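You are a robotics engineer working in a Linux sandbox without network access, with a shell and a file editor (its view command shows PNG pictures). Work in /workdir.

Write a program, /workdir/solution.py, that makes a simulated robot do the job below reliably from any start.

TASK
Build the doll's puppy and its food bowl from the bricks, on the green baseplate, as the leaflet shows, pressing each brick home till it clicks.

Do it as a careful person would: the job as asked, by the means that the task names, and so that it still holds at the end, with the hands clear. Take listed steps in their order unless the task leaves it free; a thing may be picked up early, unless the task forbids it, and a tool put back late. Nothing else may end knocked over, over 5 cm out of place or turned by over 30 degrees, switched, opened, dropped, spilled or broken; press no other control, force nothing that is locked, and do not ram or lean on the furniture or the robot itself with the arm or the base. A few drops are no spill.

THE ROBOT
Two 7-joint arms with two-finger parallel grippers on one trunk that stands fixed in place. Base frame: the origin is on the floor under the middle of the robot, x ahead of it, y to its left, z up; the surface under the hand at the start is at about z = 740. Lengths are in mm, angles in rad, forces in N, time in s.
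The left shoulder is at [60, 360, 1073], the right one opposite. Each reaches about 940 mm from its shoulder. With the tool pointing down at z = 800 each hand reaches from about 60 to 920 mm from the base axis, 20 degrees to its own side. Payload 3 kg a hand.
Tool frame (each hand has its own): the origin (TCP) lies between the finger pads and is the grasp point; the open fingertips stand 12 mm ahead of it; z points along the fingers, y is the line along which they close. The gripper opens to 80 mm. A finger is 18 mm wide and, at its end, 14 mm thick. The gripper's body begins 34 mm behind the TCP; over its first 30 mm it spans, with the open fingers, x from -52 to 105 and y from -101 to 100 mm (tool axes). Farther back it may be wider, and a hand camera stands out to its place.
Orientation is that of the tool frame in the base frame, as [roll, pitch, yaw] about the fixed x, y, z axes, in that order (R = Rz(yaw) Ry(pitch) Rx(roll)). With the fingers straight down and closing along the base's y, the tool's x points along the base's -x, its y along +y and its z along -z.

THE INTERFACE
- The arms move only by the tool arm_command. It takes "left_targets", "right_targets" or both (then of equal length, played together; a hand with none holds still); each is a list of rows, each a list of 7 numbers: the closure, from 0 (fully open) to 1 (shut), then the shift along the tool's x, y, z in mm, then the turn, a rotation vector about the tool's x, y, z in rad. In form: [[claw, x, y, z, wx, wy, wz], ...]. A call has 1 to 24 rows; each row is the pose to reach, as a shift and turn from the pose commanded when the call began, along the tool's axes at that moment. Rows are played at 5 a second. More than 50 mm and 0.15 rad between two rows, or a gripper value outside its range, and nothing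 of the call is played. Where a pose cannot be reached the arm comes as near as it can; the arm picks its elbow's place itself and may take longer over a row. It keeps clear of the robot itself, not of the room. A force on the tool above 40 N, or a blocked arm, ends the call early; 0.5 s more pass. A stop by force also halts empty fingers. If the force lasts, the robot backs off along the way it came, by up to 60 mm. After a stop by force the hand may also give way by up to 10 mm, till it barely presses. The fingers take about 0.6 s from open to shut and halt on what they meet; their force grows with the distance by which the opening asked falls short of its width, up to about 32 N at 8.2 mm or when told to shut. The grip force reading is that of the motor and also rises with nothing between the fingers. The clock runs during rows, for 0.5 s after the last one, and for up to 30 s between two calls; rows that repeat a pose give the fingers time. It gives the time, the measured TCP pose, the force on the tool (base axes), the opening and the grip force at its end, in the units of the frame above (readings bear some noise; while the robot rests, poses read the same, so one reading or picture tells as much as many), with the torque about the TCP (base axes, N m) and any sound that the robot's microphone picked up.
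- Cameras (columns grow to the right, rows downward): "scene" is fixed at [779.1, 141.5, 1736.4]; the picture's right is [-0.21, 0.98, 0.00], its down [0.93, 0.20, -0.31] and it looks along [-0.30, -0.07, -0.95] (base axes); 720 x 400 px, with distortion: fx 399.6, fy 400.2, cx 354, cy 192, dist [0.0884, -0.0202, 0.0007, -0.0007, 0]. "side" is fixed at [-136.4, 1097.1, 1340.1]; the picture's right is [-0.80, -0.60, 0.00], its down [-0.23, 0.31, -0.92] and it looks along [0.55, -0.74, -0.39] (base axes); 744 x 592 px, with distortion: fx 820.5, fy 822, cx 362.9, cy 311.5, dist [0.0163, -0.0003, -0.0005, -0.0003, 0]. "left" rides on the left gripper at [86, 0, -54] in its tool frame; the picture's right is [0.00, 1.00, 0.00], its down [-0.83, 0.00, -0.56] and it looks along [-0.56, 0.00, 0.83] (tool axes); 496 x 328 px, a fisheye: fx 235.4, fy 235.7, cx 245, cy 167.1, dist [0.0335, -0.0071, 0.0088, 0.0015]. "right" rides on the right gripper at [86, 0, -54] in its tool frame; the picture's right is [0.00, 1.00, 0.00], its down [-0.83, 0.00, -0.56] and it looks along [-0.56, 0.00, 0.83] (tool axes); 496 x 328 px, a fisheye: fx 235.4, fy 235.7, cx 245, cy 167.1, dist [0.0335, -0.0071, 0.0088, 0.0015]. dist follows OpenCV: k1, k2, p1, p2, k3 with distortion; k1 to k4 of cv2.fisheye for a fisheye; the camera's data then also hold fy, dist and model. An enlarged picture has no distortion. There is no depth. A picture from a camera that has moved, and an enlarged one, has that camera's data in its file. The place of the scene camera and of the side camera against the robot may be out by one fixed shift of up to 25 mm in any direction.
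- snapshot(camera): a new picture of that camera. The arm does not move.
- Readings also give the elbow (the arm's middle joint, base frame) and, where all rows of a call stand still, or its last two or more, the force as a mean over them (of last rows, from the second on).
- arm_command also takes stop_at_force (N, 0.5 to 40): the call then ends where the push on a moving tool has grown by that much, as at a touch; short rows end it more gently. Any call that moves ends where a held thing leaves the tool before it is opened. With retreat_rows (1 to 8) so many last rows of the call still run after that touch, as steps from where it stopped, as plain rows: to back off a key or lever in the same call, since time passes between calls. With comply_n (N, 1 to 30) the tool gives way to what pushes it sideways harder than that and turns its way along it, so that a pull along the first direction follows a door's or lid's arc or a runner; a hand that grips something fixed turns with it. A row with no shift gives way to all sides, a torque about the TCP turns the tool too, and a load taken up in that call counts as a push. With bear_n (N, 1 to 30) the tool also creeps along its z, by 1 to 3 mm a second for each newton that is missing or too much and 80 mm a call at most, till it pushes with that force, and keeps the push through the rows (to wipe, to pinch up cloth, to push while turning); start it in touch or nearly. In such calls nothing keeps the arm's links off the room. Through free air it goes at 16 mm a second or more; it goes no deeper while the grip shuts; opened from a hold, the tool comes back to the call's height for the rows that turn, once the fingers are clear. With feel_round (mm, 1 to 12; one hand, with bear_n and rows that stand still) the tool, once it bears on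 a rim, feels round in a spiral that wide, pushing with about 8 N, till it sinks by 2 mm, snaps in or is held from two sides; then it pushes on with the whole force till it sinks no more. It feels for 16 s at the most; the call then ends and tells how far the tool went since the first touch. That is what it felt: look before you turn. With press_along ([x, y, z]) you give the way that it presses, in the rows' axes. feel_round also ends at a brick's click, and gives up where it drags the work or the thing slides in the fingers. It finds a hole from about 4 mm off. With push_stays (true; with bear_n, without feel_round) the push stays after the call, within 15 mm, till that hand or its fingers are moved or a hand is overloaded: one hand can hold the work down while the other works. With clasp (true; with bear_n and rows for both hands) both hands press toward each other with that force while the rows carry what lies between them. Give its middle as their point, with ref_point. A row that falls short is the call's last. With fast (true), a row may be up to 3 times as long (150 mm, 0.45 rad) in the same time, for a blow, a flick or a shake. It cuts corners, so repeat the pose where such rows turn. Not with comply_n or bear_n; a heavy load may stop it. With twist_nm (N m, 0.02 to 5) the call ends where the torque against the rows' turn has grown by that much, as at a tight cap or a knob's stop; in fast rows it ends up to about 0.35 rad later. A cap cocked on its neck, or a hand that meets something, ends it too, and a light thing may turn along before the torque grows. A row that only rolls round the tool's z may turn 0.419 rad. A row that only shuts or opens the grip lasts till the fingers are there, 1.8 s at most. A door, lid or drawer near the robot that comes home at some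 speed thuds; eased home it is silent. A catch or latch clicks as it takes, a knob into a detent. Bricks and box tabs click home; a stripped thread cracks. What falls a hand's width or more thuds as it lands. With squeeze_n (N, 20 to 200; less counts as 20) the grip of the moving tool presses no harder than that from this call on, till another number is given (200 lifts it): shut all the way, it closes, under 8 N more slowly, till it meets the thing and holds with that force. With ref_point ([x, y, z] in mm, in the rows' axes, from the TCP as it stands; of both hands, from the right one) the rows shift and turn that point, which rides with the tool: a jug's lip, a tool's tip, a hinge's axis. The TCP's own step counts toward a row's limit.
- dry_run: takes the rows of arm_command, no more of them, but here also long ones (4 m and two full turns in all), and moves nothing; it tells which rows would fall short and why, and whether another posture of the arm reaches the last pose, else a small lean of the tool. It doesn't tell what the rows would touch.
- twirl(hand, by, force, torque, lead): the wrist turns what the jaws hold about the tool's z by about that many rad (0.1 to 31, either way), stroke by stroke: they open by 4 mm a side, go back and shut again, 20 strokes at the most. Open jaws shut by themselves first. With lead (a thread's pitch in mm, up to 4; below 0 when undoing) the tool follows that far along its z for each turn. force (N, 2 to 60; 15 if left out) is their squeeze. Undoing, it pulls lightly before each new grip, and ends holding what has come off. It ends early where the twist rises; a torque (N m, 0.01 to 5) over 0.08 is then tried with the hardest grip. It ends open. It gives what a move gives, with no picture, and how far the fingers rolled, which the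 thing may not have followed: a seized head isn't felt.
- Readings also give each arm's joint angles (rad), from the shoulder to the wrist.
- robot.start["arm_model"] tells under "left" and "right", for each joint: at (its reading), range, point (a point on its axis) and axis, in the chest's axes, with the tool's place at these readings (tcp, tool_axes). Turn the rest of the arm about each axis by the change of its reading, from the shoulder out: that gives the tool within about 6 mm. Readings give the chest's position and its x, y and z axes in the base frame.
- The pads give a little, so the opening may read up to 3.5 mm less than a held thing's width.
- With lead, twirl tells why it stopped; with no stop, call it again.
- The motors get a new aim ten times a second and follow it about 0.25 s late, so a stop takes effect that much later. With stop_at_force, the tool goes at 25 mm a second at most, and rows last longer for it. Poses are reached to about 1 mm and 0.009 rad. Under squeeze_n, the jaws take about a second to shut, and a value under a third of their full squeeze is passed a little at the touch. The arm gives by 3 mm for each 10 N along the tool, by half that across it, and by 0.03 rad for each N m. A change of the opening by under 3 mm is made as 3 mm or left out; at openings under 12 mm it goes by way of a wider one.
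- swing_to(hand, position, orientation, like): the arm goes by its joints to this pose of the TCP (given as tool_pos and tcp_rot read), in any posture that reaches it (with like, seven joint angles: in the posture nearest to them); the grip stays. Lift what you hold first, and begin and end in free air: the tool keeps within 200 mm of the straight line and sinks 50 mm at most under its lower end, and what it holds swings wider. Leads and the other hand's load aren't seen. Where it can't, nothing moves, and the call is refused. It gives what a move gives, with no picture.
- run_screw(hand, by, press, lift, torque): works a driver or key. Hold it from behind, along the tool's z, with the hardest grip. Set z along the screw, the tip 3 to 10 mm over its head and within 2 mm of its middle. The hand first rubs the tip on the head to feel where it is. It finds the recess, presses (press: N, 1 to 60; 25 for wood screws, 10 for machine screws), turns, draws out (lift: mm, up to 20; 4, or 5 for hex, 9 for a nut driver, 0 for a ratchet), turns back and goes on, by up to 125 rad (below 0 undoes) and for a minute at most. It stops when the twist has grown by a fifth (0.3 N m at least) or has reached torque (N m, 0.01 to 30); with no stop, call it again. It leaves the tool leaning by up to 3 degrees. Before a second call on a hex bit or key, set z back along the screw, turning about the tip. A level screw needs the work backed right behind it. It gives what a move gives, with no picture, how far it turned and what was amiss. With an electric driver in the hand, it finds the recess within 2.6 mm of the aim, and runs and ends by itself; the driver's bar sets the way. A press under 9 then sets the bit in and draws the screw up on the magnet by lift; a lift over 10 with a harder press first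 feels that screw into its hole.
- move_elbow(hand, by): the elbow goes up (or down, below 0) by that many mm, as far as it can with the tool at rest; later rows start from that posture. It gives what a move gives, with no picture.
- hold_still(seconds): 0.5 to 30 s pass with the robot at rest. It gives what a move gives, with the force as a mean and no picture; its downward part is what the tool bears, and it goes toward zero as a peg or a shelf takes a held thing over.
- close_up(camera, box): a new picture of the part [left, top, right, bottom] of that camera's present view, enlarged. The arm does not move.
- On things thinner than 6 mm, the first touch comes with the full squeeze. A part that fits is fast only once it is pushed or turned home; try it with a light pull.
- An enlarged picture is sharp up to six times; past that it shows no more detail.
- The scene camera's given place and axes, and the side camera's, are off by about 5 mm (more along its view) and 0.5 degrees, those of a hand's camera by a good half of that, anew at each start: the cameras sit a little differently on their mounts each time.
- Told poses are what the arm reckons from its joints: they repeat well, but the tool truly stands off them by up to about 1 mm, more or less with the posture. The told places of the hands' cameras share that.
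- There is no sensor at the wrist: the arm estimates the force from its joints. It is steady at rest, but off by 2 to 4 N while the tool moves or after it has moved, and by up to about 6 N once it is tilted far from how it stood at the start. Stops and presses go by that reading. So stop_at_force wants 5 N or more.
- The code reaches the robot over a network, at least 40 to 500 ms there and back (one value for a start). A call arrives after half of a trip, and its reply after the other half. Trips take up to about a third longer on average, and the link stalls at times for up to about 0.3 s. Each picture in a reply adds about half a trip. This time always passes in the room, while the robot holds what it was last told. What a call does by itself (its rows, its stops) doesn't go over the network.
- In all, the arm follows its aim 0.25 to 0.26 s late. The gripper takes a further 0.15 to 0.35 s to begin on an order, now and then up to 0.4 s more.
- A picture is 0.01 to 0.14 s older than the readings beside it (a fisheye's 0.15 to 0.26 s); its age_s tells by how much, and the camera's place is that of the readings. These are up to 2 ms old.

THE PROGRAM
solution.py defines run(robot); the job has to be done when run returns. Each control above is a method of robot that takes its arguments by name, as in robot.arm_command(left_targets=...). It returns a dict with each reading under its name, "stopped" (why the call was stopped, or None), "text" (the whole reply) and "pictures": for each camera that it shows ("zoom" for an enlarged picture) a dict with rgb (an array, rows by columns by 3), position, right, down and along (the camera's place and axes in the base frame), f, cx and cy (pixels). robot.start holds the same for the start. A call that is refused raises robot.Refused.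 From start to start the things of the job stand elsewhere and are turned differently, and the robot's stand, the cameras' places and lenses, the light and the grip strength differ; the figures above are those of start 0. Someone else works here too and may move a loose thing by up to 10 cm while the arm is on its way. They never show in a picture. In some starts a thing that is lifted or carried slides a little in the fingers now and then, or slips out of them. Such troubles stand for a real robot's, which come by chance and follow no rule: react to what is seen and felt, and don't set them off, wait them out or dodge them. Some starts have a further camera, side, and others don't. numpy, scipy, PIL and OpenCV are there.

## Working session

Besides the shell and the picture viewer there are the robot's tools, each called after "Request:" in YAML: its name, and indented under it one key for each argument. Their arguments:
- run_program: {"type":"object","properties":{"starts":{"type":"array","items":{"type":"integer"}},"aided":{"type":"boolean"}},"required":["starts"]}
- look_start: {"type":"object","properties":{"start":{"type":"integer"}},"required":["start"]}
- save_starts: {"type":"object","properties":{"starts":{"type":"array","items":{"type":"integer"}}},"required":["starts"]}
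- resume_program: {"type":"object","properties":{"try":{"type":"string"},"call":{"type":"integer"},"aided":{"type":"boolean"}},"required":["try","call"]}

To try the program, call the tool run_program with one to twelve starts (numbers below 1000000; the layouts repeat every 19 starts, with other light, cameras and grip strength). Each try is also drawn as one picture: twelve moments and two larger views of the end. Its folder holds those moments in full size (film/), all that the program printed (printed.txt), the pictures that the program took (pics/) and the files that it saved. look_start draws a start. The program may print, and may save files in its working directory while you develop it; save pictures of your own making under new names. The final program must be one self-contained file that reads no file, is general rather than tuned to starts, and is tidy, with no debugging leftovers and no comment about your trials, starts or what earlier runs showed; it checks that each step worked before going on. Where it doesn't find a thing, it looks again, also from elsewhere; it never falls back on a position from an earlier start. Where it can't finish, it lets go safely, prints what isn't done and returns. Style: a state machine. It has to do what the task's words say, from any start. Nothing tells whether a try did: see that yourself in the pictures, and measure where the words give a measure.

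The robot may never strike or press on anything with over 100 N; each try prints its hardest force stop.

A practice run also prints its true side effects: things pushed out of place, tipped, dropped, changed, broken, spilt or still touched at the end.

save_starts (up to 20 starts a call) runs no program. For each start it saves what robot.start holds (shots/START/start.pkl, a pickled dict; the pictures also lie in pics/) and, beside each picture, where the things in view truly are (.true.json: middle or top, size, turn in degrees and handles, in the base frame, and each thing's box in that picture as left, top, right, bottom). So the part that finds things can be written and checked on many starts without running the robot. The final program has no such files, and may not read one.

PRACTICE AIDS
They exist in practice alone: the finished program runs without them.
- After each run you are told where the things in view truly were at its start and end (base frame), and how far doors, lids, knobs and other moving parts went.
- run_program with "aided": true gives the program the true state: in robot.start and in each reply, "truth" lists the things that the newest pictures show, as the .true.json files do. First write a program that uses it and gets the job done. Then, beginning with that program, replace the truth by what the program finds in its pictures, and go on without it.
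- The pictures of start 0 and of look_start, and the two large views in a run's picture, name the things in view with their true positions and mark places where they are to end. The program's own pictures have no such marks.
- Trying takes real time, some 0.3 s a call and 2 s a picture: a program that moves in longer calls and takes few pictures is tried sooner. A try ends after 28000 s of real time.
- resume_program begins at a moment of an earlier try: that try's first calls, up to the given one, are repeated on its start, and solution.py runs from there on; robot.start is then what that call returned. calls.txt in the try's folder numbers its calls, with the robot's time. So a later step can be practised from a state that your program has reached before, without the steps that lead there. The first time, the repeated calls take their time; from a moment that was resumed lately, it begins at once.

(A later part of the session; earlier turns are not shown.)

```bash
cd /workdir && cat src/f_builder.py
```

```text
# ---------------------------------------------------------------- the state machine

SURVEY_HEIGHT = TABLE + 320
SURVEY_SHIFTS = [(0, 0), (50, -110), (-30, 110)]
HOVER, PERCHED = 5.3, 4.2
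MOST_ATTEMPTS = 6
MOST_TROUBLES = 40


class State(Enum):
    CALIBRATE = auto()
    SURVEY = auto()
    HUNT = auto()
    CHOOSE = auto()
    REACH = auto()
    SLIDE = auto()
    GRASP = auto()
    SET_DOWN = auto()
    APPROACH = auto()
    ALIGN = auto()
    PRESS = auto()
    RELEASE = auto()
    VERIFY = auto()
    TAMP = auto()
    RECOVER = auto()
    FINISH = auto()
    DONE = auto()


class Builder:
    """Each state is a method of the same name that does one step and returns the next state."""

    def __init__(self, robot):
        self.robot, self.heard = robot, Counter()
        self.hands = [Hand(robot, side, self.heard) for side in ("left", "right")]
        self.table = Table(self.hands)
        self.job = self.sighting = None
        self.suspects = []
        self.taken = self.held = self.target = None
        self.surveys = self.troubles = self.attempts = self.tamps = 0
        self.joints_before = None
        self.skew = 0.0

    def run(self, state=State.CALIBRATE):
        while state is not State.DONE:
            try:
                state = getattr(self, state.name.lower())()
            except Exception as trouble:
                print(f"{state.name.lower()}: {trouble}")
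                self.troubles += 1
                hopeless = self.troubles > MOST_TROUBLES + 3
                state = State.DONE if state is State.FINISH else State.FINISH if hopeless else State.RECOVER

    @property
    def joints(self):
        """How many pieces are fast: each clicks as it goes home and pops if it comes loose."""
        return self.heard["click"] - self.heard["pop"]

    @property
    def clicked(self):
        """Whether the piece in work has clicked home."""
        return self.joints_before is not None and self.joints > self.joints_before

    @property
    def all_fast(self):
        """Whether it has, and so has anything that came loose under it and can be pressed through it."""
        return self.clicked and (self.job.seat.overhanging or self.joints > len(self.table.built))

    # ------------------------------------------------------------ moving and looking

    @property
    def load(self):
        return None if self.held is None else (self.job.piece.kind.shape, self.held)

    def park(self, hand):
        if np.linalg.norm(offset(hand.pose, hand.rest)[:3]) > 20:
            hand.move(*self.table.way(hand, hand.rest, self.load))
        hand.untwist()

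    def travel(self, hand, target):
        for other in self.hands:
            if other is not hand or hand.elbow_drift > 1.2:
                self.park(other)
        hand.move(*self.table.way(hand, target, self.load))
        hand.raise_elbow()

    def scan(self, hand, station, low, high):
        """Looks down on a rectangle of the table from above a station (x, y)."""
        self.travel(hand, hand.within_reach(shift(*station, SURVEY_HEIGHT) @ FINGERS_DOWN))
        plan = hand.photograph_table(np.array(low, float), np.array(high, float))
        labels = colour_labels(plan)
        if self.load and hand is self.job.hand:
            labels[cv2.dilate(silhouettes(plan, [(self.load[0], hand.pose @ self.held)]), disc(30)) > 0] = UNSEEN
        return plan, labels

    def scan_round(self, hand, pose):
        centre = pose[:2, 3]
        station = centre + [-90, 0] + SURVEY_SHIFTS[self.troubles % len(SURVEY_SHIFTS)]
        return [self.scan(hand, station, centre - 210, centre + 210)]

    def look_round(self, place):
        """Pictures of a place and of what may lie over it, from several sides."""
        hand = min(self.hands, key=lambda hand: np.linalg.norm(place - hand.shoulder))
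        points = self.table.obstacles()
        top = nearby(points, shift(*place), 70)[:, 2].max(initial=TABLE)
        views = []
        for angle in np.array([-2.1, -0.7, 0.7, 2.1]) + 0.3 * (self.troubles % 3 - 1):
            yaw = hand.azimuth(place) - hand.sign * ROLL_MIDDLE + angle
            for height in max(top + 55, TABLE + 110) + np.arange(0, 90, 30):
                tool = hand.within_reach(level(*place[:2], height, yaw) @ FINGERS_DOWN @ shift(x=25))
                if clearance(tool, WIDEST, points) > 20:
                    self.travel(hand, tool)
                    views.append(hand.photograph(np.array([[*place[:2], TABLE], [*place[:2], top]]), 85.0))
                    break
        return views

    def suspect(self, scans, kinds, last):
        """Notes where pieces of these kinds may lie, going by plan views and by the pose where they were last."""
        known = self.table.known()
        self.suspects = [(kind, place) for kind in kinds for place in suspect_places(scans, kind, last[:3, 3], known)]

    def next_search(self):
        """The state that follows a search, going by what is still missing."""
        missing = self.table.missing()
        self.suspects = [(kind, place) for kind, place in self.suspects if kind in missing]
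        if self.suspects:
            return State.HUNT
        return State.SURVEY if missing and self.surveys < len(SURVEY_SHIFTS) else State.CHOOSE

    def neighbours(self, piece):
        return [other.body for other in self.table.loose
                if other is not piece and apart(other.pose, piece.pose) < 110] + self.table.bodies()

    def look_at_piece(self, hand, piece):
        """A picture of the place where a piece is expected, and what stands there most likely."""
        view = hand.photograph(apply(piece.pose, piece.kind.shape.hull), 14.0)
        fits = [fit_piece(view, kind, piece.pose @ turn(z=angle), 7.0, self.neighbours(piece))
                for kind in KINDS if kind.colour == piece.kind.colour
                for angle in np.arange(0, kind.shape.period - 0.1, QUARTER)]
        return view, max(fits, key=lambda fit: fit.score + 0.05 * (fit.kind is piece.kind))

    def edges_of(self, piece, view, pose):
        parts = [(piece.kind.shape, np.eye(4))]
        return visible_edges(view, parts, pose, self.neighbours(piece))

    def look_at_baseplate(self, hand):
        """Corrects the baseplate's pose, which must be about what it was."""
        table = self.table
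        view = hand.photograph(np.vstack([apply(at, shape.hull) for shape, at in table.bodies()]), 10.0)
        others = [(self.load[0], hand.pose @ self.held)] if self.load else []
        pose, score = fit_standing(view, table.parts(), table.base, 7.0, others)
        if score < CLEARLY or apart(best_row(view, table.parts(), pose, others), pose) > 1:
            raise Trouble("the baseplate is not where it was")
        table.base = levelled(pose, TABLE)

    def see_source(self):
        """The pose of the piece that stands between the open fingers."""
        job, kind = self.job, self.job.piece.kind
        view = job.hand.photograph(apply(job.source, kind.shape.hull), 10.0)
        edges = self.edges_of(job.piece, view, job.source)
        start = search_pose(view, edges, job.source, [2.4, 2.4, 0, 0, 0, 0], 0.4)
        source = refine_pose([self.sighting, (view, edges)], start, job.source, [2, 2, 1, 0.004, 0.004, 0.05])
        if balanced_support(view, edges, source) < 0.3:
            raise Trouble(f"the {kind.name} is not between the fingers")
        return source

    def see_load(self, view):
        """Whether the held piece is seen; it is measured from how it was taken, unless it has slid since."""
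        hand = self.job.hand
        parts = [(self.job.piece.kind.shape, self.taken)]

        def fit(pose, spread):
            edges = visible_edges(view, parts, pose, self.table.bodies())
            pose = refine_pose([(view, edges)], pose, pose, spread)
            return edges, pose, balanced_support(view, edges, pose)

        edges, pose, score = fit(hand.pose, [0.2, 0.5, 0.2, 0.008, 0.012, 0.008])
        self.held = inverse(hand.pose) @ pose @ self.taken
        shifted = np.hypot(*offset(hand.pose, pose)[[0, 2]]) > 0.8
        if shifted or score < 0.6:
            start = search_pose(view, edges, hand.pose, [6, 0, 13, 0, 0.25, 0])
            _, slid, better = fit(start, [1, 0.5, 1, 0.008, 0.03, 0.008])
            close = np.linalg.norm(offset(pose, slid) * [1, 1, 1, 40, 40, 40]) < 3
            if better - score > (0.1 if not shifted else -0.02 if close else 0.06):
                self.taken = self.held = inverse(hand.pose) @ slid @ self.taken
                score = better
        return score > 0.3

    def see_seat(self, hand, view, seat, pose, others):
        """The pose of a seat, from the edges of the pieces round it."""
        parts = [(shape, inverse(seat.pose) @ at) for shape, at in self.table.parts()]
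        edges = visible_edges(view, parts, pose, others)
        start = search_pose(view, edges, pose, [3.0, 3.0, 0, 0, 0, 0], 0.5)
        upright = levelled(pose, TABLE + seat.pose[2, 3])
        pose = refine_pose([(view, edges)], start, upright, [2, 2, 0.6, 0.004, 0.004, 0.02])
        if balanced_support(view, edges, pose) < 0.36:
            raise Trouble("the puppy is not where it was")
        return pose

    def sight(self):
        """Measures the held piece and its seat in one picture."""
        hand, seat = self.job.hand, self.job.seat
        places = hand.pose @ self.held, self.target, raised(self.target, -BRICK)
        view = hand.photograph(np.vstack([apply(place, seat.kind.shape.hull) for place in places]), 12.0)
        if not self.see_load(view):
            raise Trouble(f"the {seat.kind.name} is not in the fingers as it should be")
        self.target = self.see_seat(hand, view, seat, self.target, [(seat.kind.shape, hand.pose @ self.held)])

    def misfit(self):
        """The held piece's shift and turn from its seat."""
        return offset(self.target, self.job.hand.pose @ self.held)

    def gap(self):
        """The held piece's height over its seat if it is in line with it, however far off the camera it is."""
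        hand, error = self.job.hand, self.misfit()
        ray = offset(self.target, hand.pose @ hand.mount)[:3] - [0, 0, self.job.seat.kind.shape.height]
        return error[2] - ray[2] * (error[:2] @ ray[:2]) / (ray[:2] @ ray[:2])

    def over_seat(self, gap, stand_off=0.0):
        """The tool pose that holds the piece over its seat, standing off from pieces beside it."""
        aside = stand_off * self.table.open_side(self.job.seat)
        return self.target @ shift(*aside, gap) @ inverse(self.held)

    def pressure(self):
        """The stroke (mm) and the greatest force (N) for the seat; more would lever an overhang off."""
        return (1.5, 9.5) if self.job.seat.overhanging else (4.0, 25.0)

    # ------------------------------------------------------------ the states

    def calibrate(self):
        for hand in self.hands:
            for x in (None, 520, 400):
                if x is not None:
                    hand.move(shift(x, hand.pose[1, 3], SURVEY_HEIGHT) @ FINGERS_DOWN)
                if hand.calibrate():
                    break
            else:
                print(f"the {hand.side} camera could not be checked against its fingers")
        return State.SURVEY

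    def survey(self):
        dx, dy = SURVEY_SHIFTS[self.surveys % len(SURVEY_SHIFTS)]
        self.surveys += 1
        scans = []
        for hand in self.hands:
            ys = sorted([-130 * hand.sign, 660 * hand.sign])
            for x, xs in ((440, (290, 760)), (690, (560, 1050))):
                station = x + dx, (260 + dy) * hand.sign
                scans.append(self.scan(hand, station, *zip(xs, ys)))
        self.table.take_stock(scans)
        if self.table.base is None:
            print("the green baseplate was not found")
            return State.SURVEY if self.surveys < 2 * len(SURVEY_SHIFTS) else State.FINISH
        self.table.take_surroundings(scans)
        if self.surveys > 1:
            self.suspect(scans, self.table.missing(), self.table.base)
        return self.next_search()

    def hunt(self):
        """Looks closely at a place where a missing piece may lie, in whatever pose."""
        kind, place = self.suspects.pop(0)
        views = self.look_round(place)
        piece = find_stray(views, kind, place, self.table.known()) if len(views) > 1 else None
        if piece is not None:
            self.table.admit(piece)
        return self.next_search()

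    def choose(self):
        self.joints_before = None
        if not self.table.open_seats or self.troubles > MOST_TROUBLES:
            return State.FINISH
        self.job = self.table.next_job()
        if self.job is not None:
            return State.REACH
        if self.surveys < 2 * len(SURVEY_SHIFTS):
            return State.SURVEY
        print(f"no {self.table.open_seats[0].kind.name} can be found and taken")
        return State.FINISH

    def reach(self):
        job, hand, table = self.job, self.job.hand, self.table
        piece, expected, planned = job.piece, job.piece.kind, job.source
        hand.opening = job.opening
        table.tried.append(job.tool)
        self.travel(hand, drawn_back(job.tool))
        if not piece.astray:
            view, seen = self.look_at_piece(hand, piece)
            if seen.score < CLEARLY:
                table.loose.remove(piece)
                raise Trouble(f"the {expected.name} is not where it was")
            piece.kind, piece.pose, piece.score = seen.kind, seen.pose, seen.score
            job.source = seen.pose_like(planned)
            if (seen.kind is not expected or np.linalg.norm(offset(planned, job.source)[3:]) > 0.2
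                    or clearance(job.tool, job.opening, table.obstacles(piece)) < 0):
                return State.CHOOSE
            self.sighting = view, self.edges_of(piece, view, job.source)
            hand.move(drawn_back(job.tool, 24))
        return State.SLIDE if job.sliding else State.GRASP

    def slide(self):
        job, hand = self.job, self.job.hand
        self.table.loose.remove(job.piece)
        self.troubles += 1
        hand.touch_down(drawn_back(job.tool, 4.5), stride=6)
        hand.play(hand.route(job.tool, job.spot @ job.grip.hold, stride=4), stop_at_force=14)
        return State.RECOVER

    def grasp(self):
        job, hand, kind = self.job, self.job.hand, self.job.piece.kind
        self.table.loose.remove(job.piece)
        hand.touch_down(job.tool)
        source = job.source if job.piece.astray else self.see_source()
        hand.set_opening(0)
        if not (hand.holding if job.piece.astray else -3.6 < hand.width - job.grip.width < 1.5):
            raise Trouble(f"the fingers did not close on the {kind.name}")
        self.table.tried.pop()
        unsquared = offset(hand.pose, source @ job.grip.hold)
        self.taken = self.held = moved(np.eye(4), unsquared * [1, 0, 1, 0, 1, 0]) @ inverse(job.grip.hold)
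        self.attempts, self.tamps, self.skew = 0, 0, 0.0
        if job.piece.astray:
            hand.move(raised(hand.pose, 6), drawn_back(raised(hand.pose, 6)), stop_at_force=15)
        return State.APPROACH if job.seat else State.SET_DOWN

    def set_down(self):
        job, hand, piece = self.job, self.job.hand, self.job.piece
        if job.spot is None:
            job.spot = next(islice(self.table.set_downs(job), 5 * self.attempts, None), job.source)
        tool = job.spot @ job.grip.hold
        self.travel(hand, raised(tool, 32))
        seen = not piece.astray and self.see_load(
            hand.photograph(apply(hand.pose @ self.held, piece.kind.shape.hull), 14.0))
        tool = raised(tool, max(0.0, TABLE + 0.4 - apply(tool @ self.held, piece.kind.shape.hull)[:, 2].min()))
        hand.touch_down(tool, short=30)
        hand.set_opening(job.opening)
        pose, self.held = hand.pose @ self.held, None
        hand.move(drawn_back(hand.pose), stride=12)
        if seen and pose[2, 3] < TABLE + 3:
            self.table.loose.append(Piece(piece.kind, levelled(pose, TABLE), piece.score))
            return State.CHOOSE
        self.troubles += 1
        self.suspects = [(piece.kind, pose[:3, 3])]
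        return State.HUNT

    def approach(self):
        job, hand, table = self.job, self.job.hand, self.table
        top = max(at[2, 3] + shape.top for shape, at in table.parts())
        gap = max(30.0, top + 14 - job.seat.pose[2, 3])
        self.target = table.base @ job.seat.pose
        if hand.slack(self.over_seat(0)) < 2:
            return State.SET_DOWN
        self.travel(hand, self.over_seat(gap))
        self.look_at_baseplate(hand)
        self.target = table.base @ job.seat.pose
        self.sight()
        if room_at_seat(self.over_seat(0), job.grip, table.obstacles()) < -0.5:
            return State.SET_DOWN
        return State.ALIGN

    def align(self):
        hand, seat = self.job.hand, self.job.seat
        self.attempts += 1
        if self.attempts > MOST_ATTEMPTS:
            raise Trouble(f"the {seat.kind.name} does not go in")
        for gap, stand_off in ((BRICK + 6, 2.0), (10.0, 1.6), (HOVER, 1.2)):
            if self.misfit()[2] > gap + 3:
                hand.touch_down(self.over_seat(gap, stand_off), stride=8)
                self.sight()
        for tolerance in np.arange(0.25, 0.6, 0.04):
            wanted = self.over_seat(HOVER + max(0.0, self.skew / 1.5), 0.3) @ shift(x=self.skew)
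            error = offset(wanted @ self.held, hand.pose @ self.held)
            if np.hypot(*error[:2]) + 0.7 * abs(error[5]) * max(seat.kind.shape.half) < tolerance:
                break
            hand.nudge(wanted)
        if self.table.open_side(seat).any():
            hand.sink(0.0, (self.over_seat(0, -0.5) - self.over_seat(0, 0.3))[:2, 3])
        return State.PRESS

    def press(self):
        hand = self.job.hand
        stroke, hardest = self.pressure()
        hover, idle, pops = hand.aim, hand.push, self.heard["pop"]
        self.joints_before = self.joints
        hand.sink(self.misfit()[2] - 3.0)
        self.sight()
        touch = self.gap()
        for _ in range(7):
            gap, force = self.gap(), hand.push - idle
            perched = gap > max(3.0, touch - 0.3)
            if force > min(hardest, 14 if perched else hardest) or self.heard["pop"] > pops:
                break
            if gap < (1.5 if self.all_fast else -1.5):
                break
            hand.bear_down(stroke)
        hand.bear_down(min(0.0, hand.aim[2, 3] - hand.pose[2, 3] + 1.5))
        self.sight()
        if self.all_fast or abs(self.gap()) < 2.2:
            return State.RELEASE
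        if perched:
            self.skew = np.clip(1.5 * (self.misfit()[2] - PERCHED), -self.attempts, self.attempts)
            self.skew += (0, 0, 0.5, -0.5)[self.attempts % 4]
        hand.sink(hand.aim[2, 3] - hover[2, 3])
        self.sight()
        return State.ALIGN

    def release(self):
        hand = self.job.hand
        hand.set_opening(self.job.grip.width + RELEASE)
        self.held = None
        hand.move(raised(hand.pose, 34), stride=12)
        return State.VERIFY

    def verify(self):
        hand, table, seat = self.job.hand, self.table, self.job.seat
        shape = seat.kind.shape
        view = hand.photograph(np.vstack([apply(raised(self.target, up), shape.hull) for up in (0, -BRICK)]), 14.0)
        self.target = self.see_seat(hand, view, seat, self.target, [(shape, self.target)])
        edges = visible_edges(view, [(shape, np.eye(4))], self.target, table.bodies())
        pose = refine_pose([(view, edges)], self.target, self.target, [1, 1, 1, 0.01, 0.01, 0.02], 1.5)
        error = np.linalg.norm(offset(self.target, pose)[:3]) if balanced_support(view, edges, pose) > 0.3 else np.inf
        if not self.all_fast and error < 4 and self.tamps < 2:
            return State.TAMP
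        if error > 1.5:
            raise Trouble(f"the {seat.kind.name} does not sit on its seat")
        if not self.clicked:
            print(f"the {seat.kind.name} sits on its seat, but no click was heard")
        table.base = levelled(self.target @ inverse(seat.pose), TABLE)
        table.built.append(seat)
        self.surveys = 0
        return State.CHOOSE

    def tamp(self):
        """Presses a piece that is on its seat, but not yet fast, with the shut fingers."""
        hand, shape = self.job.hand, self.job.seat.kind.shape
        stroke, hardest = self.pressure()
        self.tamps += 1
        above = hand.pose
        on_top = self.target @ shift(*shape.crown, shape.top - tip_height(shape)) @ self.job.grip.hold
        hand.set_opening(0)
        hand.touch_down(raised(on_top, 2.0), stride=6)
        idle = hand.push
        for _ in range(9):
            if self.all_fast or hand.push - idle > hardest:
                break
            hand.bear_down(min(stroke, 2.5))
        hand.move(above, stride=6)
        hand.set_opening(self.job.grip.width + RELEASE)
        return State.VERIFY

    def recover(self):
        for hand in self.hands:
            hand.come_to_rest()
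        if self.job is None:
            return State.SURVEY
        job, hand = self.job, self.job.hand
        holding = self.held is not None and hand.holding and not self.all_fast
        fallen = not holding and (self.held is not None or job.piece.astray)
        if not holding:
            self.held = None
            if hand.holding:
                hand.set_opening(hand.width + RELEASE)
        if self.all_fast and job.seat in self.table.open_seats:
            self.table.built.append(job.seat)
        self.joints_before, last = None, hand.pose
        if last[2, 3] < SURVEY_HEIGHT - 60:
            hand.move(raised(last, 35) if holding else drawn_back(raised(last, 3), 32))
        scans = self.scan_round(hand, last)
        if fallen:
            self.table.locate_baseplate(scans)
        else:
            self.table.take_stock(scans)
        if not holding:
            self.suspect(scans, [job.piece.kind], last)
            return self.next_search()
        self.attempts, job.spot = self.attempts + 1, None
        return State.APPROACH if job.seat and self.attempts < 4 else State.SET_DOWN

    def finish(self):
        for hand in self.hands:
            with suppress(Trouble, self.robot.Refused):
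                if self.held is not None and hand is self.job.hand:
                    hand.touch_down(raised(hand.pose, TABLE - hand.pose[2, 3]), np.inf, stride=2.5)
                    hand.set_opening(hand.width + RELEASE)
                    self.held = None
                    hand.move(drawn_back(hand.pose))
            with suppress(Trouble, self.robot.Refused):
                self.park(hand)
        for seat in self.table.open_seats:
            print(f"not done: step {seat.step}, {seat.kind.name}")
        if self.joints < len(self.table.built):
            print(f"not done: {len(self.table.built) - self.joints} of the pieces did not click home")
        return State.DONE


def run(robot):
    Builder(robot).run()
```

```bash
cd /workdir && cat src/e_planning.py
```

```text
# ---------------------------------------------------------------- what is where, and how to take it

LOOK_BACK = 38.0
RELEASE = 7.0
LEAST_ROOM = 1.2
LOWEST_TRAVEL = TABLE + 62
SLIDE_LENGTH = 60.0
HEADINGS = np.arange(24) * np.pi / 12


def gripper_blocks(opening):
    return np.concatenate([finger_blocks(opening), np.array([PALM] + HOUSING, float) + [-4, 4]])


def lowest_point(tool, blocks):
    return tool[2, 3] + (blocks * tool[2, :3, None]).min(2).sum(1).min()


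RIGHTING_LEANS = [(lean, lowest_point(FINGERS_DOWN @ turn(y=lean), gripper_blocks(WIDEST)))
                  for lean in np.radians(np.arange(-45, 61, 4.5))]


def clearance(tool, opening, points, load=None):
    """The room left round the gripper (and a load: shape, pose in the tool) as it comes in along its z."""
    blocks = gripper_blocks(opening)
    if load is not None:
        hull = apply(load[1], load[0].hull)
        blocks = np.concatenate([blocks, [np.c_[hull.min(0), hull.max(0)]]])
    lowest = lowest_point(tool, blocks)
    if lowest < TABLE + LEAST_ROOM / 2:
        return lowest - TABLE - LEAST_ROOM
    local = apply(inverse(tool), points)
    local = local[(np.abs(local[:, :2]) < 140).all(1) & (local[:, 2] < blocks[:, 2, 1].max() + 30)]
    beside = np.maximum(blocks[:, None, :2, 0] - local[:, :2], local[:, :2] - blocks[:, None, :2, 1])
    gaps = np.maximum(beside.max(2), local[:, 2] - blocks[:, 2, 1:])
    return float(gaps.min(initial=30.0))


def nearby(points, pose, radius):
    return points[np.linalg.norm(points[:, :2] - pose[:2, 3], axis=1) < radius]


def room_at_seat(tool, grip, points):
    return min(clearance(tool, grip.width + spare, points) for spare in (0, RELEASE))


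def drawn_back(tool, distance=LOOK_BACK):
    return tool @ shift(z=-distance)


@dataclass(eq=False)
class Grip:
    """The tool's pose in a piece's frame, the width between the fingers, and how awkward that is.

    The ending is the piece's pose when it is set down again, but for its place and heading.
    """
    hold: np.ndarray
    width: float
    cost: float
    ending: np.ndarray = field(default_factory=lambda: shift(z=TABLE))


def tip_height(shape):
    """How far over a piece's underside the fingertips end."""
    return 6.5 if shape.height > PLATE else 1.7


def leaning(lean):
    """The tool's pose, leaning about the closing line, whose fingertips come down to the origin."""
    return FINGERS_DOWN @ turn(y=lean) @ shift(FINGER_HALF * np.sign(lean), 0, -TIP)


def grips_on(shape, offsets, leans):
    """Grips on parallel sides, shifted along the fingers' width and leaning."""
    for quarter, along, lean in product(range(0, 4, 2 if shape.sloped else 1), offsets, np.radians(leans)):
        length, width = 2 * np.roll(shape.half, quarter)
        if width < WIDEST - 12 and abs(along) <= length / 2 - 4:
            hold = turn(z=quarter * QUARTER) @ shift(along, 0, tip_height(shape)) @ leaning(lean)
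            yield Grip(hold, width, abs(along) + 200 * abs(lean) + abs(width - 32) / 4)


def pad_share(shape, hold, gap):
    """How much of the poorer pad has the piece under it, with the pads that far apart."""
    pad = np.array(list(product(np.linspace(-8, 8, 6), [gap / 2], np.linspace(-4, TIP - 0.7, 6))))
    return min((apply(hold, pad * [1, side, 1]) @ shape.planes[:, :3].T < shape.planes[:, 3]).all(1).mean()
               for side in (1, -1))


def toppling(shape, pose):
    """How badly a piece let go in a pose lands: upright below 0.5, on a side up to 1.5, else on its top."""
    up = pose[2, :3] / np.r_[shape.half, shape.height / 2]
    return np.arctan2(np.abs(up[:2]).max(), up[2]) / QUARTER


def righted(shape, hold):
    """The most upright pose in which a piece can be let go on the table, over the origin, and what that costs."""
    options = []
    for lean, lowest in RIGHTING_LEANS:
        pose = FINGERS_DOWN @ turn(y=lean) @ inverse(hold)
        bottom = apply(pose, shape.hull)[:, 2].min()
        drop = max(0.5, bottom - lowest + 1.5)
        if drop < 6:
            cost = np.interp(toppling(shape, pose), [0, 0.25, 0.5, 1.0, 1.4, 2], [0, 30, 250, 300, 700, 750])
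            cost += 60 * np.arccos(np.clip(pose[2, 2], -1, 1)) + 30 * abs(lean) + 6 * drop
            options.append((cost, shift(*-apply(pose, shape.middle)[:2], TABLE + drop - bottom) @ pose))
    return min(options, key=lambda option: option[0], default=(np.inf, None))


def stray_grips(piece):
    """Grips on opposite faces of a piece that lies anyhow, the best first."""
    shape, down = piece.kind.shape, -piece.pose[2, :3]
    grips = []
    for across in [*np.eye(3), *-np.eye(3)]:
        low, high = np.sort(shape.hull @ across)[[0, -1]]
        if abs(across @ down) > 0.65 or high - low > WIDEST - 12:
            continue
        along = np.cross(across, down) / np.linalg.norm(np.cross(across, down))
        frame = shift(*shape.middle + ((low + high) / 2 - shape.middle @ across) * across)
        frame[:3, :3] = np.c_[-along, across, np.cross(across, along)]
        bottom = apply(inverse(frame), shape.hull)[:, 2].min()
        gap = max(high - low - 2 - 2 * STUD_HEIGHT * abs(across[2]), 0)
        for lean, aside, up in product(np.radians(range(-45, 46, 9)), (0, -6, 6, -12, 12, -22, 22),
                                       (2.2, 4, 7, 11, 16, 22)):
            hold = frame @ shift(aside, 0, bottom + up) @ leaning(lean)
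            share = pad_share(shape, hold, gap)
            if share > 0.05:
                cost, ending = righted(shape, hold)
                cost += 30 * abs(lean) + 6 / share + 60 * abs(across[2]) + abs(aside) / 2
                grips.append(Grip(hold, high - low, cost, ending))
    return sorted((grip for grip in grips if grip.ending is not None), key=lambda grip: grip.cost)


def pushing_tools(piece, way, hands):
    """Poses of a hand's shut fingers behind a piece that is to go a certain way, or else bearing on its top."""
    surface = apply(piece.pose, piece.kind.shape.surface)
    top = surface[:, 2].max()
    for depth, lean, hand, yaw in product((8, 4, 2), np.radians((0, 20, -20, 42)), hands, HEADINGS):
        tips = np.r_[surface[surface[:, 2] > top - depth, :2].mean(0), top - depth]
        tool = level(*tips, hand.azimuth(tips) + yaw) @ leaning(lean)
        if depth > 2:
            behind = (shift(*-back * way) @ tool for back in range(14, 66, 3))
            tool = next((tool for tool in behind if clearance(tool, 0, surface) > LEAST_ROOM), None)
        if tool is not None and hand.side_lean(tool) < 0.5:
            yield hand, tool


@dataclass(eq=False)
class Job:
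    """One hand takes one piece, from the given one of its like poses, to a seat or to a spot on the table."""
    hand: Hand
    piece: Piece
    source: np.ndarray
    grip: Grip
    opening: float
    cost: float
    seat: Seat = None
    spot: np.ndarray = None
    sliding: bool = False

    @property
    def tool(self):
        return self.source @ self.grip.hold


class Table:
    """What is known of the things on the table."""

    def __init__(self, hands):
        self.hands = hands
        self.base = None
        self.built, self.loose, self.tried = [], [], []
        self.leaflets = self.clutter = np.empty((0, 3))
        self.known_top = np.empty((0, 2), np.float32)

    @property
    def open_seats(self):
        return [seat for seat in PLAN if seat not in self.built]

    def parts(self, seats=None):
        """The baseplate and the pieces on it as shapes with poses in the baseplate's frame."""
        seats = self.built if seats is None else seats
        return [(BASEPLATE.shape, np.eye(4))] + [(seat.kind.shape, seat.pose) for seat in seats]

    def bodies(self, seats=None):
        return [] if self.base is None else [(shape, self.base @ at) for shape, at in self.parts(seats)]

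    def obstacles(self, without=None, seats=None):
        bodies = self.bodies(seats) + [piece.body for piece in self.loose if piece is not without]
        return np.vstack([self.leaflets, self.clutter] + [apply(at, shape.surface) for shape, at in bodies])

    def sure_of(self, kind):
        """The loose pieces of a kind that were seen well, but no more than the open seats call for."""
        pieces = sorted((piece for piece in self.loose if piece.kind is kind), key=lambda piece: -piece.score)
        return [piece for piece in pieces if piece.score > FAIRLY][:self.wanted(kind)]

    def wanted(self, kind):
        return sum(seat.kind is kind for seat in self.open_seats)

    def missing(self):
        return [kind for kind in KINDS if len(self.sure_of(kind)) < self.wanted(kind)]

    def known(self):
        built = [Piece(seat.kind, self.base @ seat.pose) for seat in self.built]
        return [Piece(BASEPLATE, self.base)] + built + [piece for kind in KINDS for piece in self.sure_of(kind)]

    def locate_baseplate(self, scans):
        """Brings the baseplate's pose up to date from (plan view, labels) pairs."""
        pose, score = max((find_baseplate(*scan, self.parts(), self.base) for scan in scans), key=lambda fit: fit[1])
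        if score > FAINT:
            self.base = levelled(pose, TABLE)
            if not self.built:
                self.base = min(Piece(BASEPLATE, self.base).like_poses(), key=self.remoteness)

    def take_stock(self, scans):
        """Brings the baseplate's pose and the loose pieces up to date."""
        self.locate_baseplate(scans)
        found = []
        for plan, labels in scans:
            labels = np.where(silhouettes(plan, self.bodies()), UNSEEN, labels)
            found += find_pieces(plan, labels)
            self.loose = [piece for piece in self.loose if not is_gone(plan, labels, piece)]
        for piece in sorted(found, key=lambda piece: -piece.score):
            rivals = [other for other in self.loose if apart(piece.pose, other.pose) < 18]
            if not any(other.astray or other.score > piece.score for other in rivals):
                self.loose = [other for other in self.loose if other not in rivals] + [piece]

    def admit(self, piece):
        """Takes in a piece that was looked at from all sides, in place of what it was taken for before."""
        known = self.known()
        self.loose = [other for other in self.loose if other in known or apart(piece.pose, other.pose) > 25] + [piece]
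        distance = np.linalg.norm(self.clutter[:, :2] - piece.pose[:2, 3], axis=1)
        self.clutter = self.clutter[distance > np.linalg.norm(piece.kind.shape.half) + 20]

    def take_surroundings(self, scans):
        """Notes the leaflets, the clutter, and where there surely is table top."""
        bodies = self.bodies() + [piece.body for piece in self.loose]
        leaflets, clutter = [], []
        for plan, labels in scans:
            points, covered = find_leaflets(plan, labels, self.base[0, 3])
            leaflets.append(points)
            clutter.append(find_clutter(plan, labels, covered | silhouettes(plan, bodies)))
        self.leaflets, self.clutter = np.vstack(leaflets), np.vstack(clutter)
        sure = [self.base] + [piece.pose for piece in self.loose if piece.score > FAIRLY]
        self.known_top = np.vstack([self.known_top, np.float32(sure)[:, :2, 3]])

    def remoteness(self, base):
        """How far the arms have to stretch to build on a baseplate in this pose."""
        return sum(min(np.linalg.norm((base @ seat.pose)[:2, 3] - hand.shoulder[:2]) for hand in self.hands) ** 8
                   for seat in PLAN)

    def open_side(self, seat):
        """The direction (x, y in the seat's frame) away from the built pieces that stand against a seat."""
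        away = np.zeros(2)
        for other in self.built:
            corners = apply(inverse(seat.pose) @ other.pose, other.kind.shape.hull)
            low, high = corners.min(0), corners.max(0)
            gaps = np.maximum(low[:2], -high[:2]) - seat.kind.shape.half
            if high[2] > STUD_HEIGHT + 1 and gaps.max() < 1 and gaps.min() < -1:
                away[gaps.argmax()] -= np.sign(low[gaps.argmax()])
        return away

    def seat_grips(self, seat, hand, seats=None):
        """The grips with which a hand can set a piece on its seat, and what each costs there."""
        points = nearby(self.obstacles(seats=seats), self.base, 260)
        options = []
        for grip in grips_on(seat.kind.shape, (0, -3.5, 3.5), (0, -10, 10, -20, 20)):
            tool = self.base @ seat.pose @ grip.hold
            slack = min(hand.slack(tool), hand.slack(raised(tool, 45)))
            cost = grip.cost + max(0, 40 - slack)
            if slack < 8 or (options and cost > min(cost for _, cost in options) + 40):
                continue
            if room_at_seat(tool, grip, points) >= LEAST_ROOM:
                options.append((grip, cost))
        return options

    def was_tried(self, tool):
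        """How often a piece was gone for with about this tool pose, in vain."""
        return sum(apart(tool, old) < 15 and abs(wrap(heading(tool) - heading(old))) < 0.3 for old in self.tried)

    def picks(self, hand, piece, grips, points):
        """The ways in which a hand can take a piece with the given (grip, cost) pairs."""
        points = nearby(points, piece.pose, 320)
        for source, (grip, cost) in product(piece.like_poses(), grips):
            tool = source @ grip.hold
            slack = min(hand.slack(tool), hand.slack(drawn_back(tool)))
            if slack < 4:
                continue
            for spare in (15, 11, 8):
                room = clearance(tool, grip.width + spare, points)
                if room >= spare / 4:
                    cost += max(0, 40 - slack) + 3 * (15 - spare) + 3 * max(0, 10 - room)
                    cost += np.linalg.norm(tool[:3, 3] - hand.shoulder) / 20 + 2 * abs(hand.roll(tool))
                    cost += 40 * hand.side_lean(tool)
                    cost += 200 * max(0, 0.45 - piece.score) + 150 * self.was_tried(tool)
                    yield Job(hand, piece, source, grip, grip.width + spare, cost)
                    break

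    def free_picks(self, piece, points):
        """Any way at all of taking a piece; a leaning tool is tried only where an upright one fails."""
        for leans in ((0,), (-12, 12, -24, 24), (30, 35, 39, 42, 45)):
            grips = [(grip, grip.cost) for grip in grips_on(piece.kind.shape, (0, -11, 11, -27, 27), leans)]
            jobs = [job for hand in self.hands for job in self.picks(hand, piece, grips, points)]
            yield from sorted(jobs, key=lambda job: job.cost)

    def direct_jobs(self, seat):
        jobs = []
        for hand in self.hands:
            grips = self.seat_grips(seat, hand)
            for piece in self.loose:
                if piece.kind is seat.kind and not piece.astray:
                    jobs += self.picks(hand, piece, grips, self.obstacles(piece))
        for job in jobs:
            job.seat = seat
            job.cost += apart(job.source, self.base) / 30
        return sorted(jobs, key=lambda job: job.cost)

    def inside_top(self, place):
        """How far a place (x, y) lies inside the known part of the table top."""
        return cv2.pointPolygonTest(cv2.convexHull(self.known_top), tuple(map(float, place)), True)

    def spots(self, piece):
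        """Free places on the known part of the table top, the handiest first."""
        ranges = (np.arange(low, high, 20.0) for low, high in zip(self.known_top.min(0), self.known_top.max(0)))
        grid = np.array([place for place in product(*ranges) if self.inside_top(place) > 0])
        points = self.obstacles(piece)
        room = cKDTree(points[:, :2]).query(grid)[0] - np.linalg.norm(piece.kind.shape.half)
        cost = np.linalg.norm(grid - [480, 0], axis=1) - 4 * np.minimum(room, 40)
        return [grid[i] for i in np.argsort(cost) if room[i] > 8]

    def set_downs(self, job):
        """Poses on the table in which a job's hand can leave its piece."""
        points, hand, hold = self.obstacles(job.piece), job.hand, job.grip.hold
        for x, y in self.spots(job.piece)[:80]:
            spots = [level(x, y, 0, yaw) @ job.grip.ending for yaw in HEADINGS[::2]]
            for spot in sorted(spots, key=lambda spot: hand.side_lean(spot @ hold)):
                tool = spot @ hold
                if hand.slack(tool) > 30 and hand.side_lean(tool) < 0.4 and clearance(tool, job.opening, points) > 8:
                    yield spot

    def rescue(self, piece):
        """A job that takes a piece that is astray to a free spot, and turns it as far upright as may be.

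        Where there is no room to come in square to it, the closing fingers square it.
        """
        points, grips = nearby(self.obstacles(), piece.pose, 320), stray_grips(piece)
        middle = apply(piece.pose, piece.kind.shape.middle)
        for twist in (0, 0.13, -0.13, 0.26, -0.26, 0.39, -0.39):
            squared = Piece(piece.kind, level(*middle, twist) @ shift(*-middle) @ piece.pose, piece.score)
            jobs = (job for grip in grips for hand in self.hands
                    for job in self.picks(hand, squared, [(grip, grip.cost)], points))
            for count in (30, 60):
                for job in sorted(islice(jobs, count), key=lambda job: job.cost):
                    job.piece = piece
                    job.spot = next(self.set_downs(job), None)
                    if job.spot is not None:
                        return job
        return None

    def open_ways(self, piece):
        """Directions in which a piece can be pushed into the open and stay on the table, the freest first."""
        points = self.obstacles(piece)
        walls = cKDTree(points[points[:, 2] > TABLE + BASEPLATE.shape.top + 1, :2])
        middle, ways = apply(piece.pose, piece.kind.shape.middle), []
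        for way in (turn(z=angle)[:3, 0] for angle in HEADINGS):
            path = np.linspace(middle, middle + SLIDE_LENGTH * way, 7)[:, :2]
            room = walls.query(path, distance_upper_bound=100)[0].clip(max=100)
            if room.min() > min(room[0] - 8, 22) and self.inside_top(path[-1]) > min(self.inside_top(path[0]), -25):
                ways.append((room[-1], way))
        return [way for _, way in sorted(ways, key=lambda entry: -entry[0])]

    def relay(self, piece):
        """A job that sets a piece down where it can be taken to its seat from."""
        seat = next((seat for seat in self.open_seats if seat.kind is piece.kind), None)
        if seat is None or piece.astray:
            return None
        later = self.built + self.open_seats[:self.open_seats.index(seat)]
        grips = {hand: self.seat_grips(seat, hand, later) for hand in self.hands}
        fair = 70 + min((cost for options in grips.values() for _, cost in options), default=0)
        points = self.obstacles(piece, later)
        for job in islice(self.free_picks(piece, self.obstacles(piece)), 8):
            for spot in self.set_downs(job):
                if any(onward.cost < fair for hand in self.hands
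                       for onward in self.picks(hand, Piece(piece.kind, spot), grips[hand], points)):
                    job.spot = spot
                    return job
        return None

    def slide(self, piece):
        """A job in which the shut fingers push or drag a piece that cannot be gripped to where it can."""
        points = nearby(self.obstacles(piece), piece.pose, 320)
        for way in self.open_ways(piece):
            steps = [shift(*length * way) for length in np.linspace(0, SLIDE_LENGTH, 7)]
            end = steps[-1] @ piece.pose
            if not piece.astray and not any(self.free_picks(Piece(piece.kind, end), points)):
                continue
            for hand, tool in pushing_tools(piece, way, self.hands):
                if not self.was_tried(tool) and all(
                        hand.slack(step @ tool) > 4 and clearance(step @ tool, 0, points) > LEAST_ROOM for step in steps):
                    grip = Grip(inverse(piece.pose) @ tool, 0.0, 0.0)
                    return Job(hand, piece, piece.pose, grip, 0.0, 0.0, spot=end, sliding=True)
        return None

    def endangered(self, job):
        """A piece that can be taken now, but no longer once this job's piece is seated."""
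        for piece in self.loose:
            if piece is not job.piece and apart(piece.pose, self.base) < 260:
                later, now = self.obstacles(piece, self.built + [job.seat]), self.obstacles(piece)
                if not any(self.free_picks(piece, later)) and any(self.free_picks(piece, now)):
                    return piece
        return None

    def next_job(self):
        """The next piece to seat, or else a move that makes that possible."""
        strays = [piece for piece in self.loose if piece.astray]
        for job in filter(None, chain(map(self.rescue, strays), map(self.slide, strays))):
            return job
        seat = self.open_seats[0]
        jobs = self.direct_jobs(seat)
        if jobs:
            threatened = self.endangered(jobs[0])
            return (threatened and self.relay(threatened)) or jobs[0]
        wanted = [piece for piece in self.loose if piece.kind is seat.kind]
        neighbours = [piece for piece in self.loose if piece.kind is not seat.kind
                      and any(apart(piece.pose, other.pose) < 90 for other in wanted)]
        moves = chain(map(self.relay, wanted + neighbours), map(self.slide, wanted))
        return next(filter(None, moves), None)

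    def way(self, hand, target, load=None):
        """The stops of the lowest clear way to a pose; a load is kept low until near the end."""
        points = self.obstacles()
        start, opening = hand.pose, max(hand.width, hand.opening)
        for detour, rise in product((0, 120, 240), np.arange(0, 300, 25.0)):
            ends = [raised(end, max(0, LOWEST_TRAVEL + rise - end[2, 3])) for end in (start, target)]
            direct = hand.line(*ends, 20.0)
            if detour:
                ends.insert(1, shift(x=-detour) @ direct[len(direct) // 2])
            elif load is not None and apart(*ends) > 200:
                near = next(pose for pose in direct if apart(pose, target) < 150)
                ends.insert(1, raised(near, min(0, ends[0][2, 3] - near[2, 3])))
            poses = [pose for a, b in zip(ends, ends[1:]) for pose in hand.line(a, b, 25.0)]
            if all(hand.slack(pose) > 0 and clearance(pose, opening, points, load) > 12 for pose in poses):
                return [stop for stop, last in zip(ends + [target], [start] + ends) if not np.allclose(stop, last)] or [target]
        raise Trouble(f"there is no clear way for the {hand.side} hand")
```

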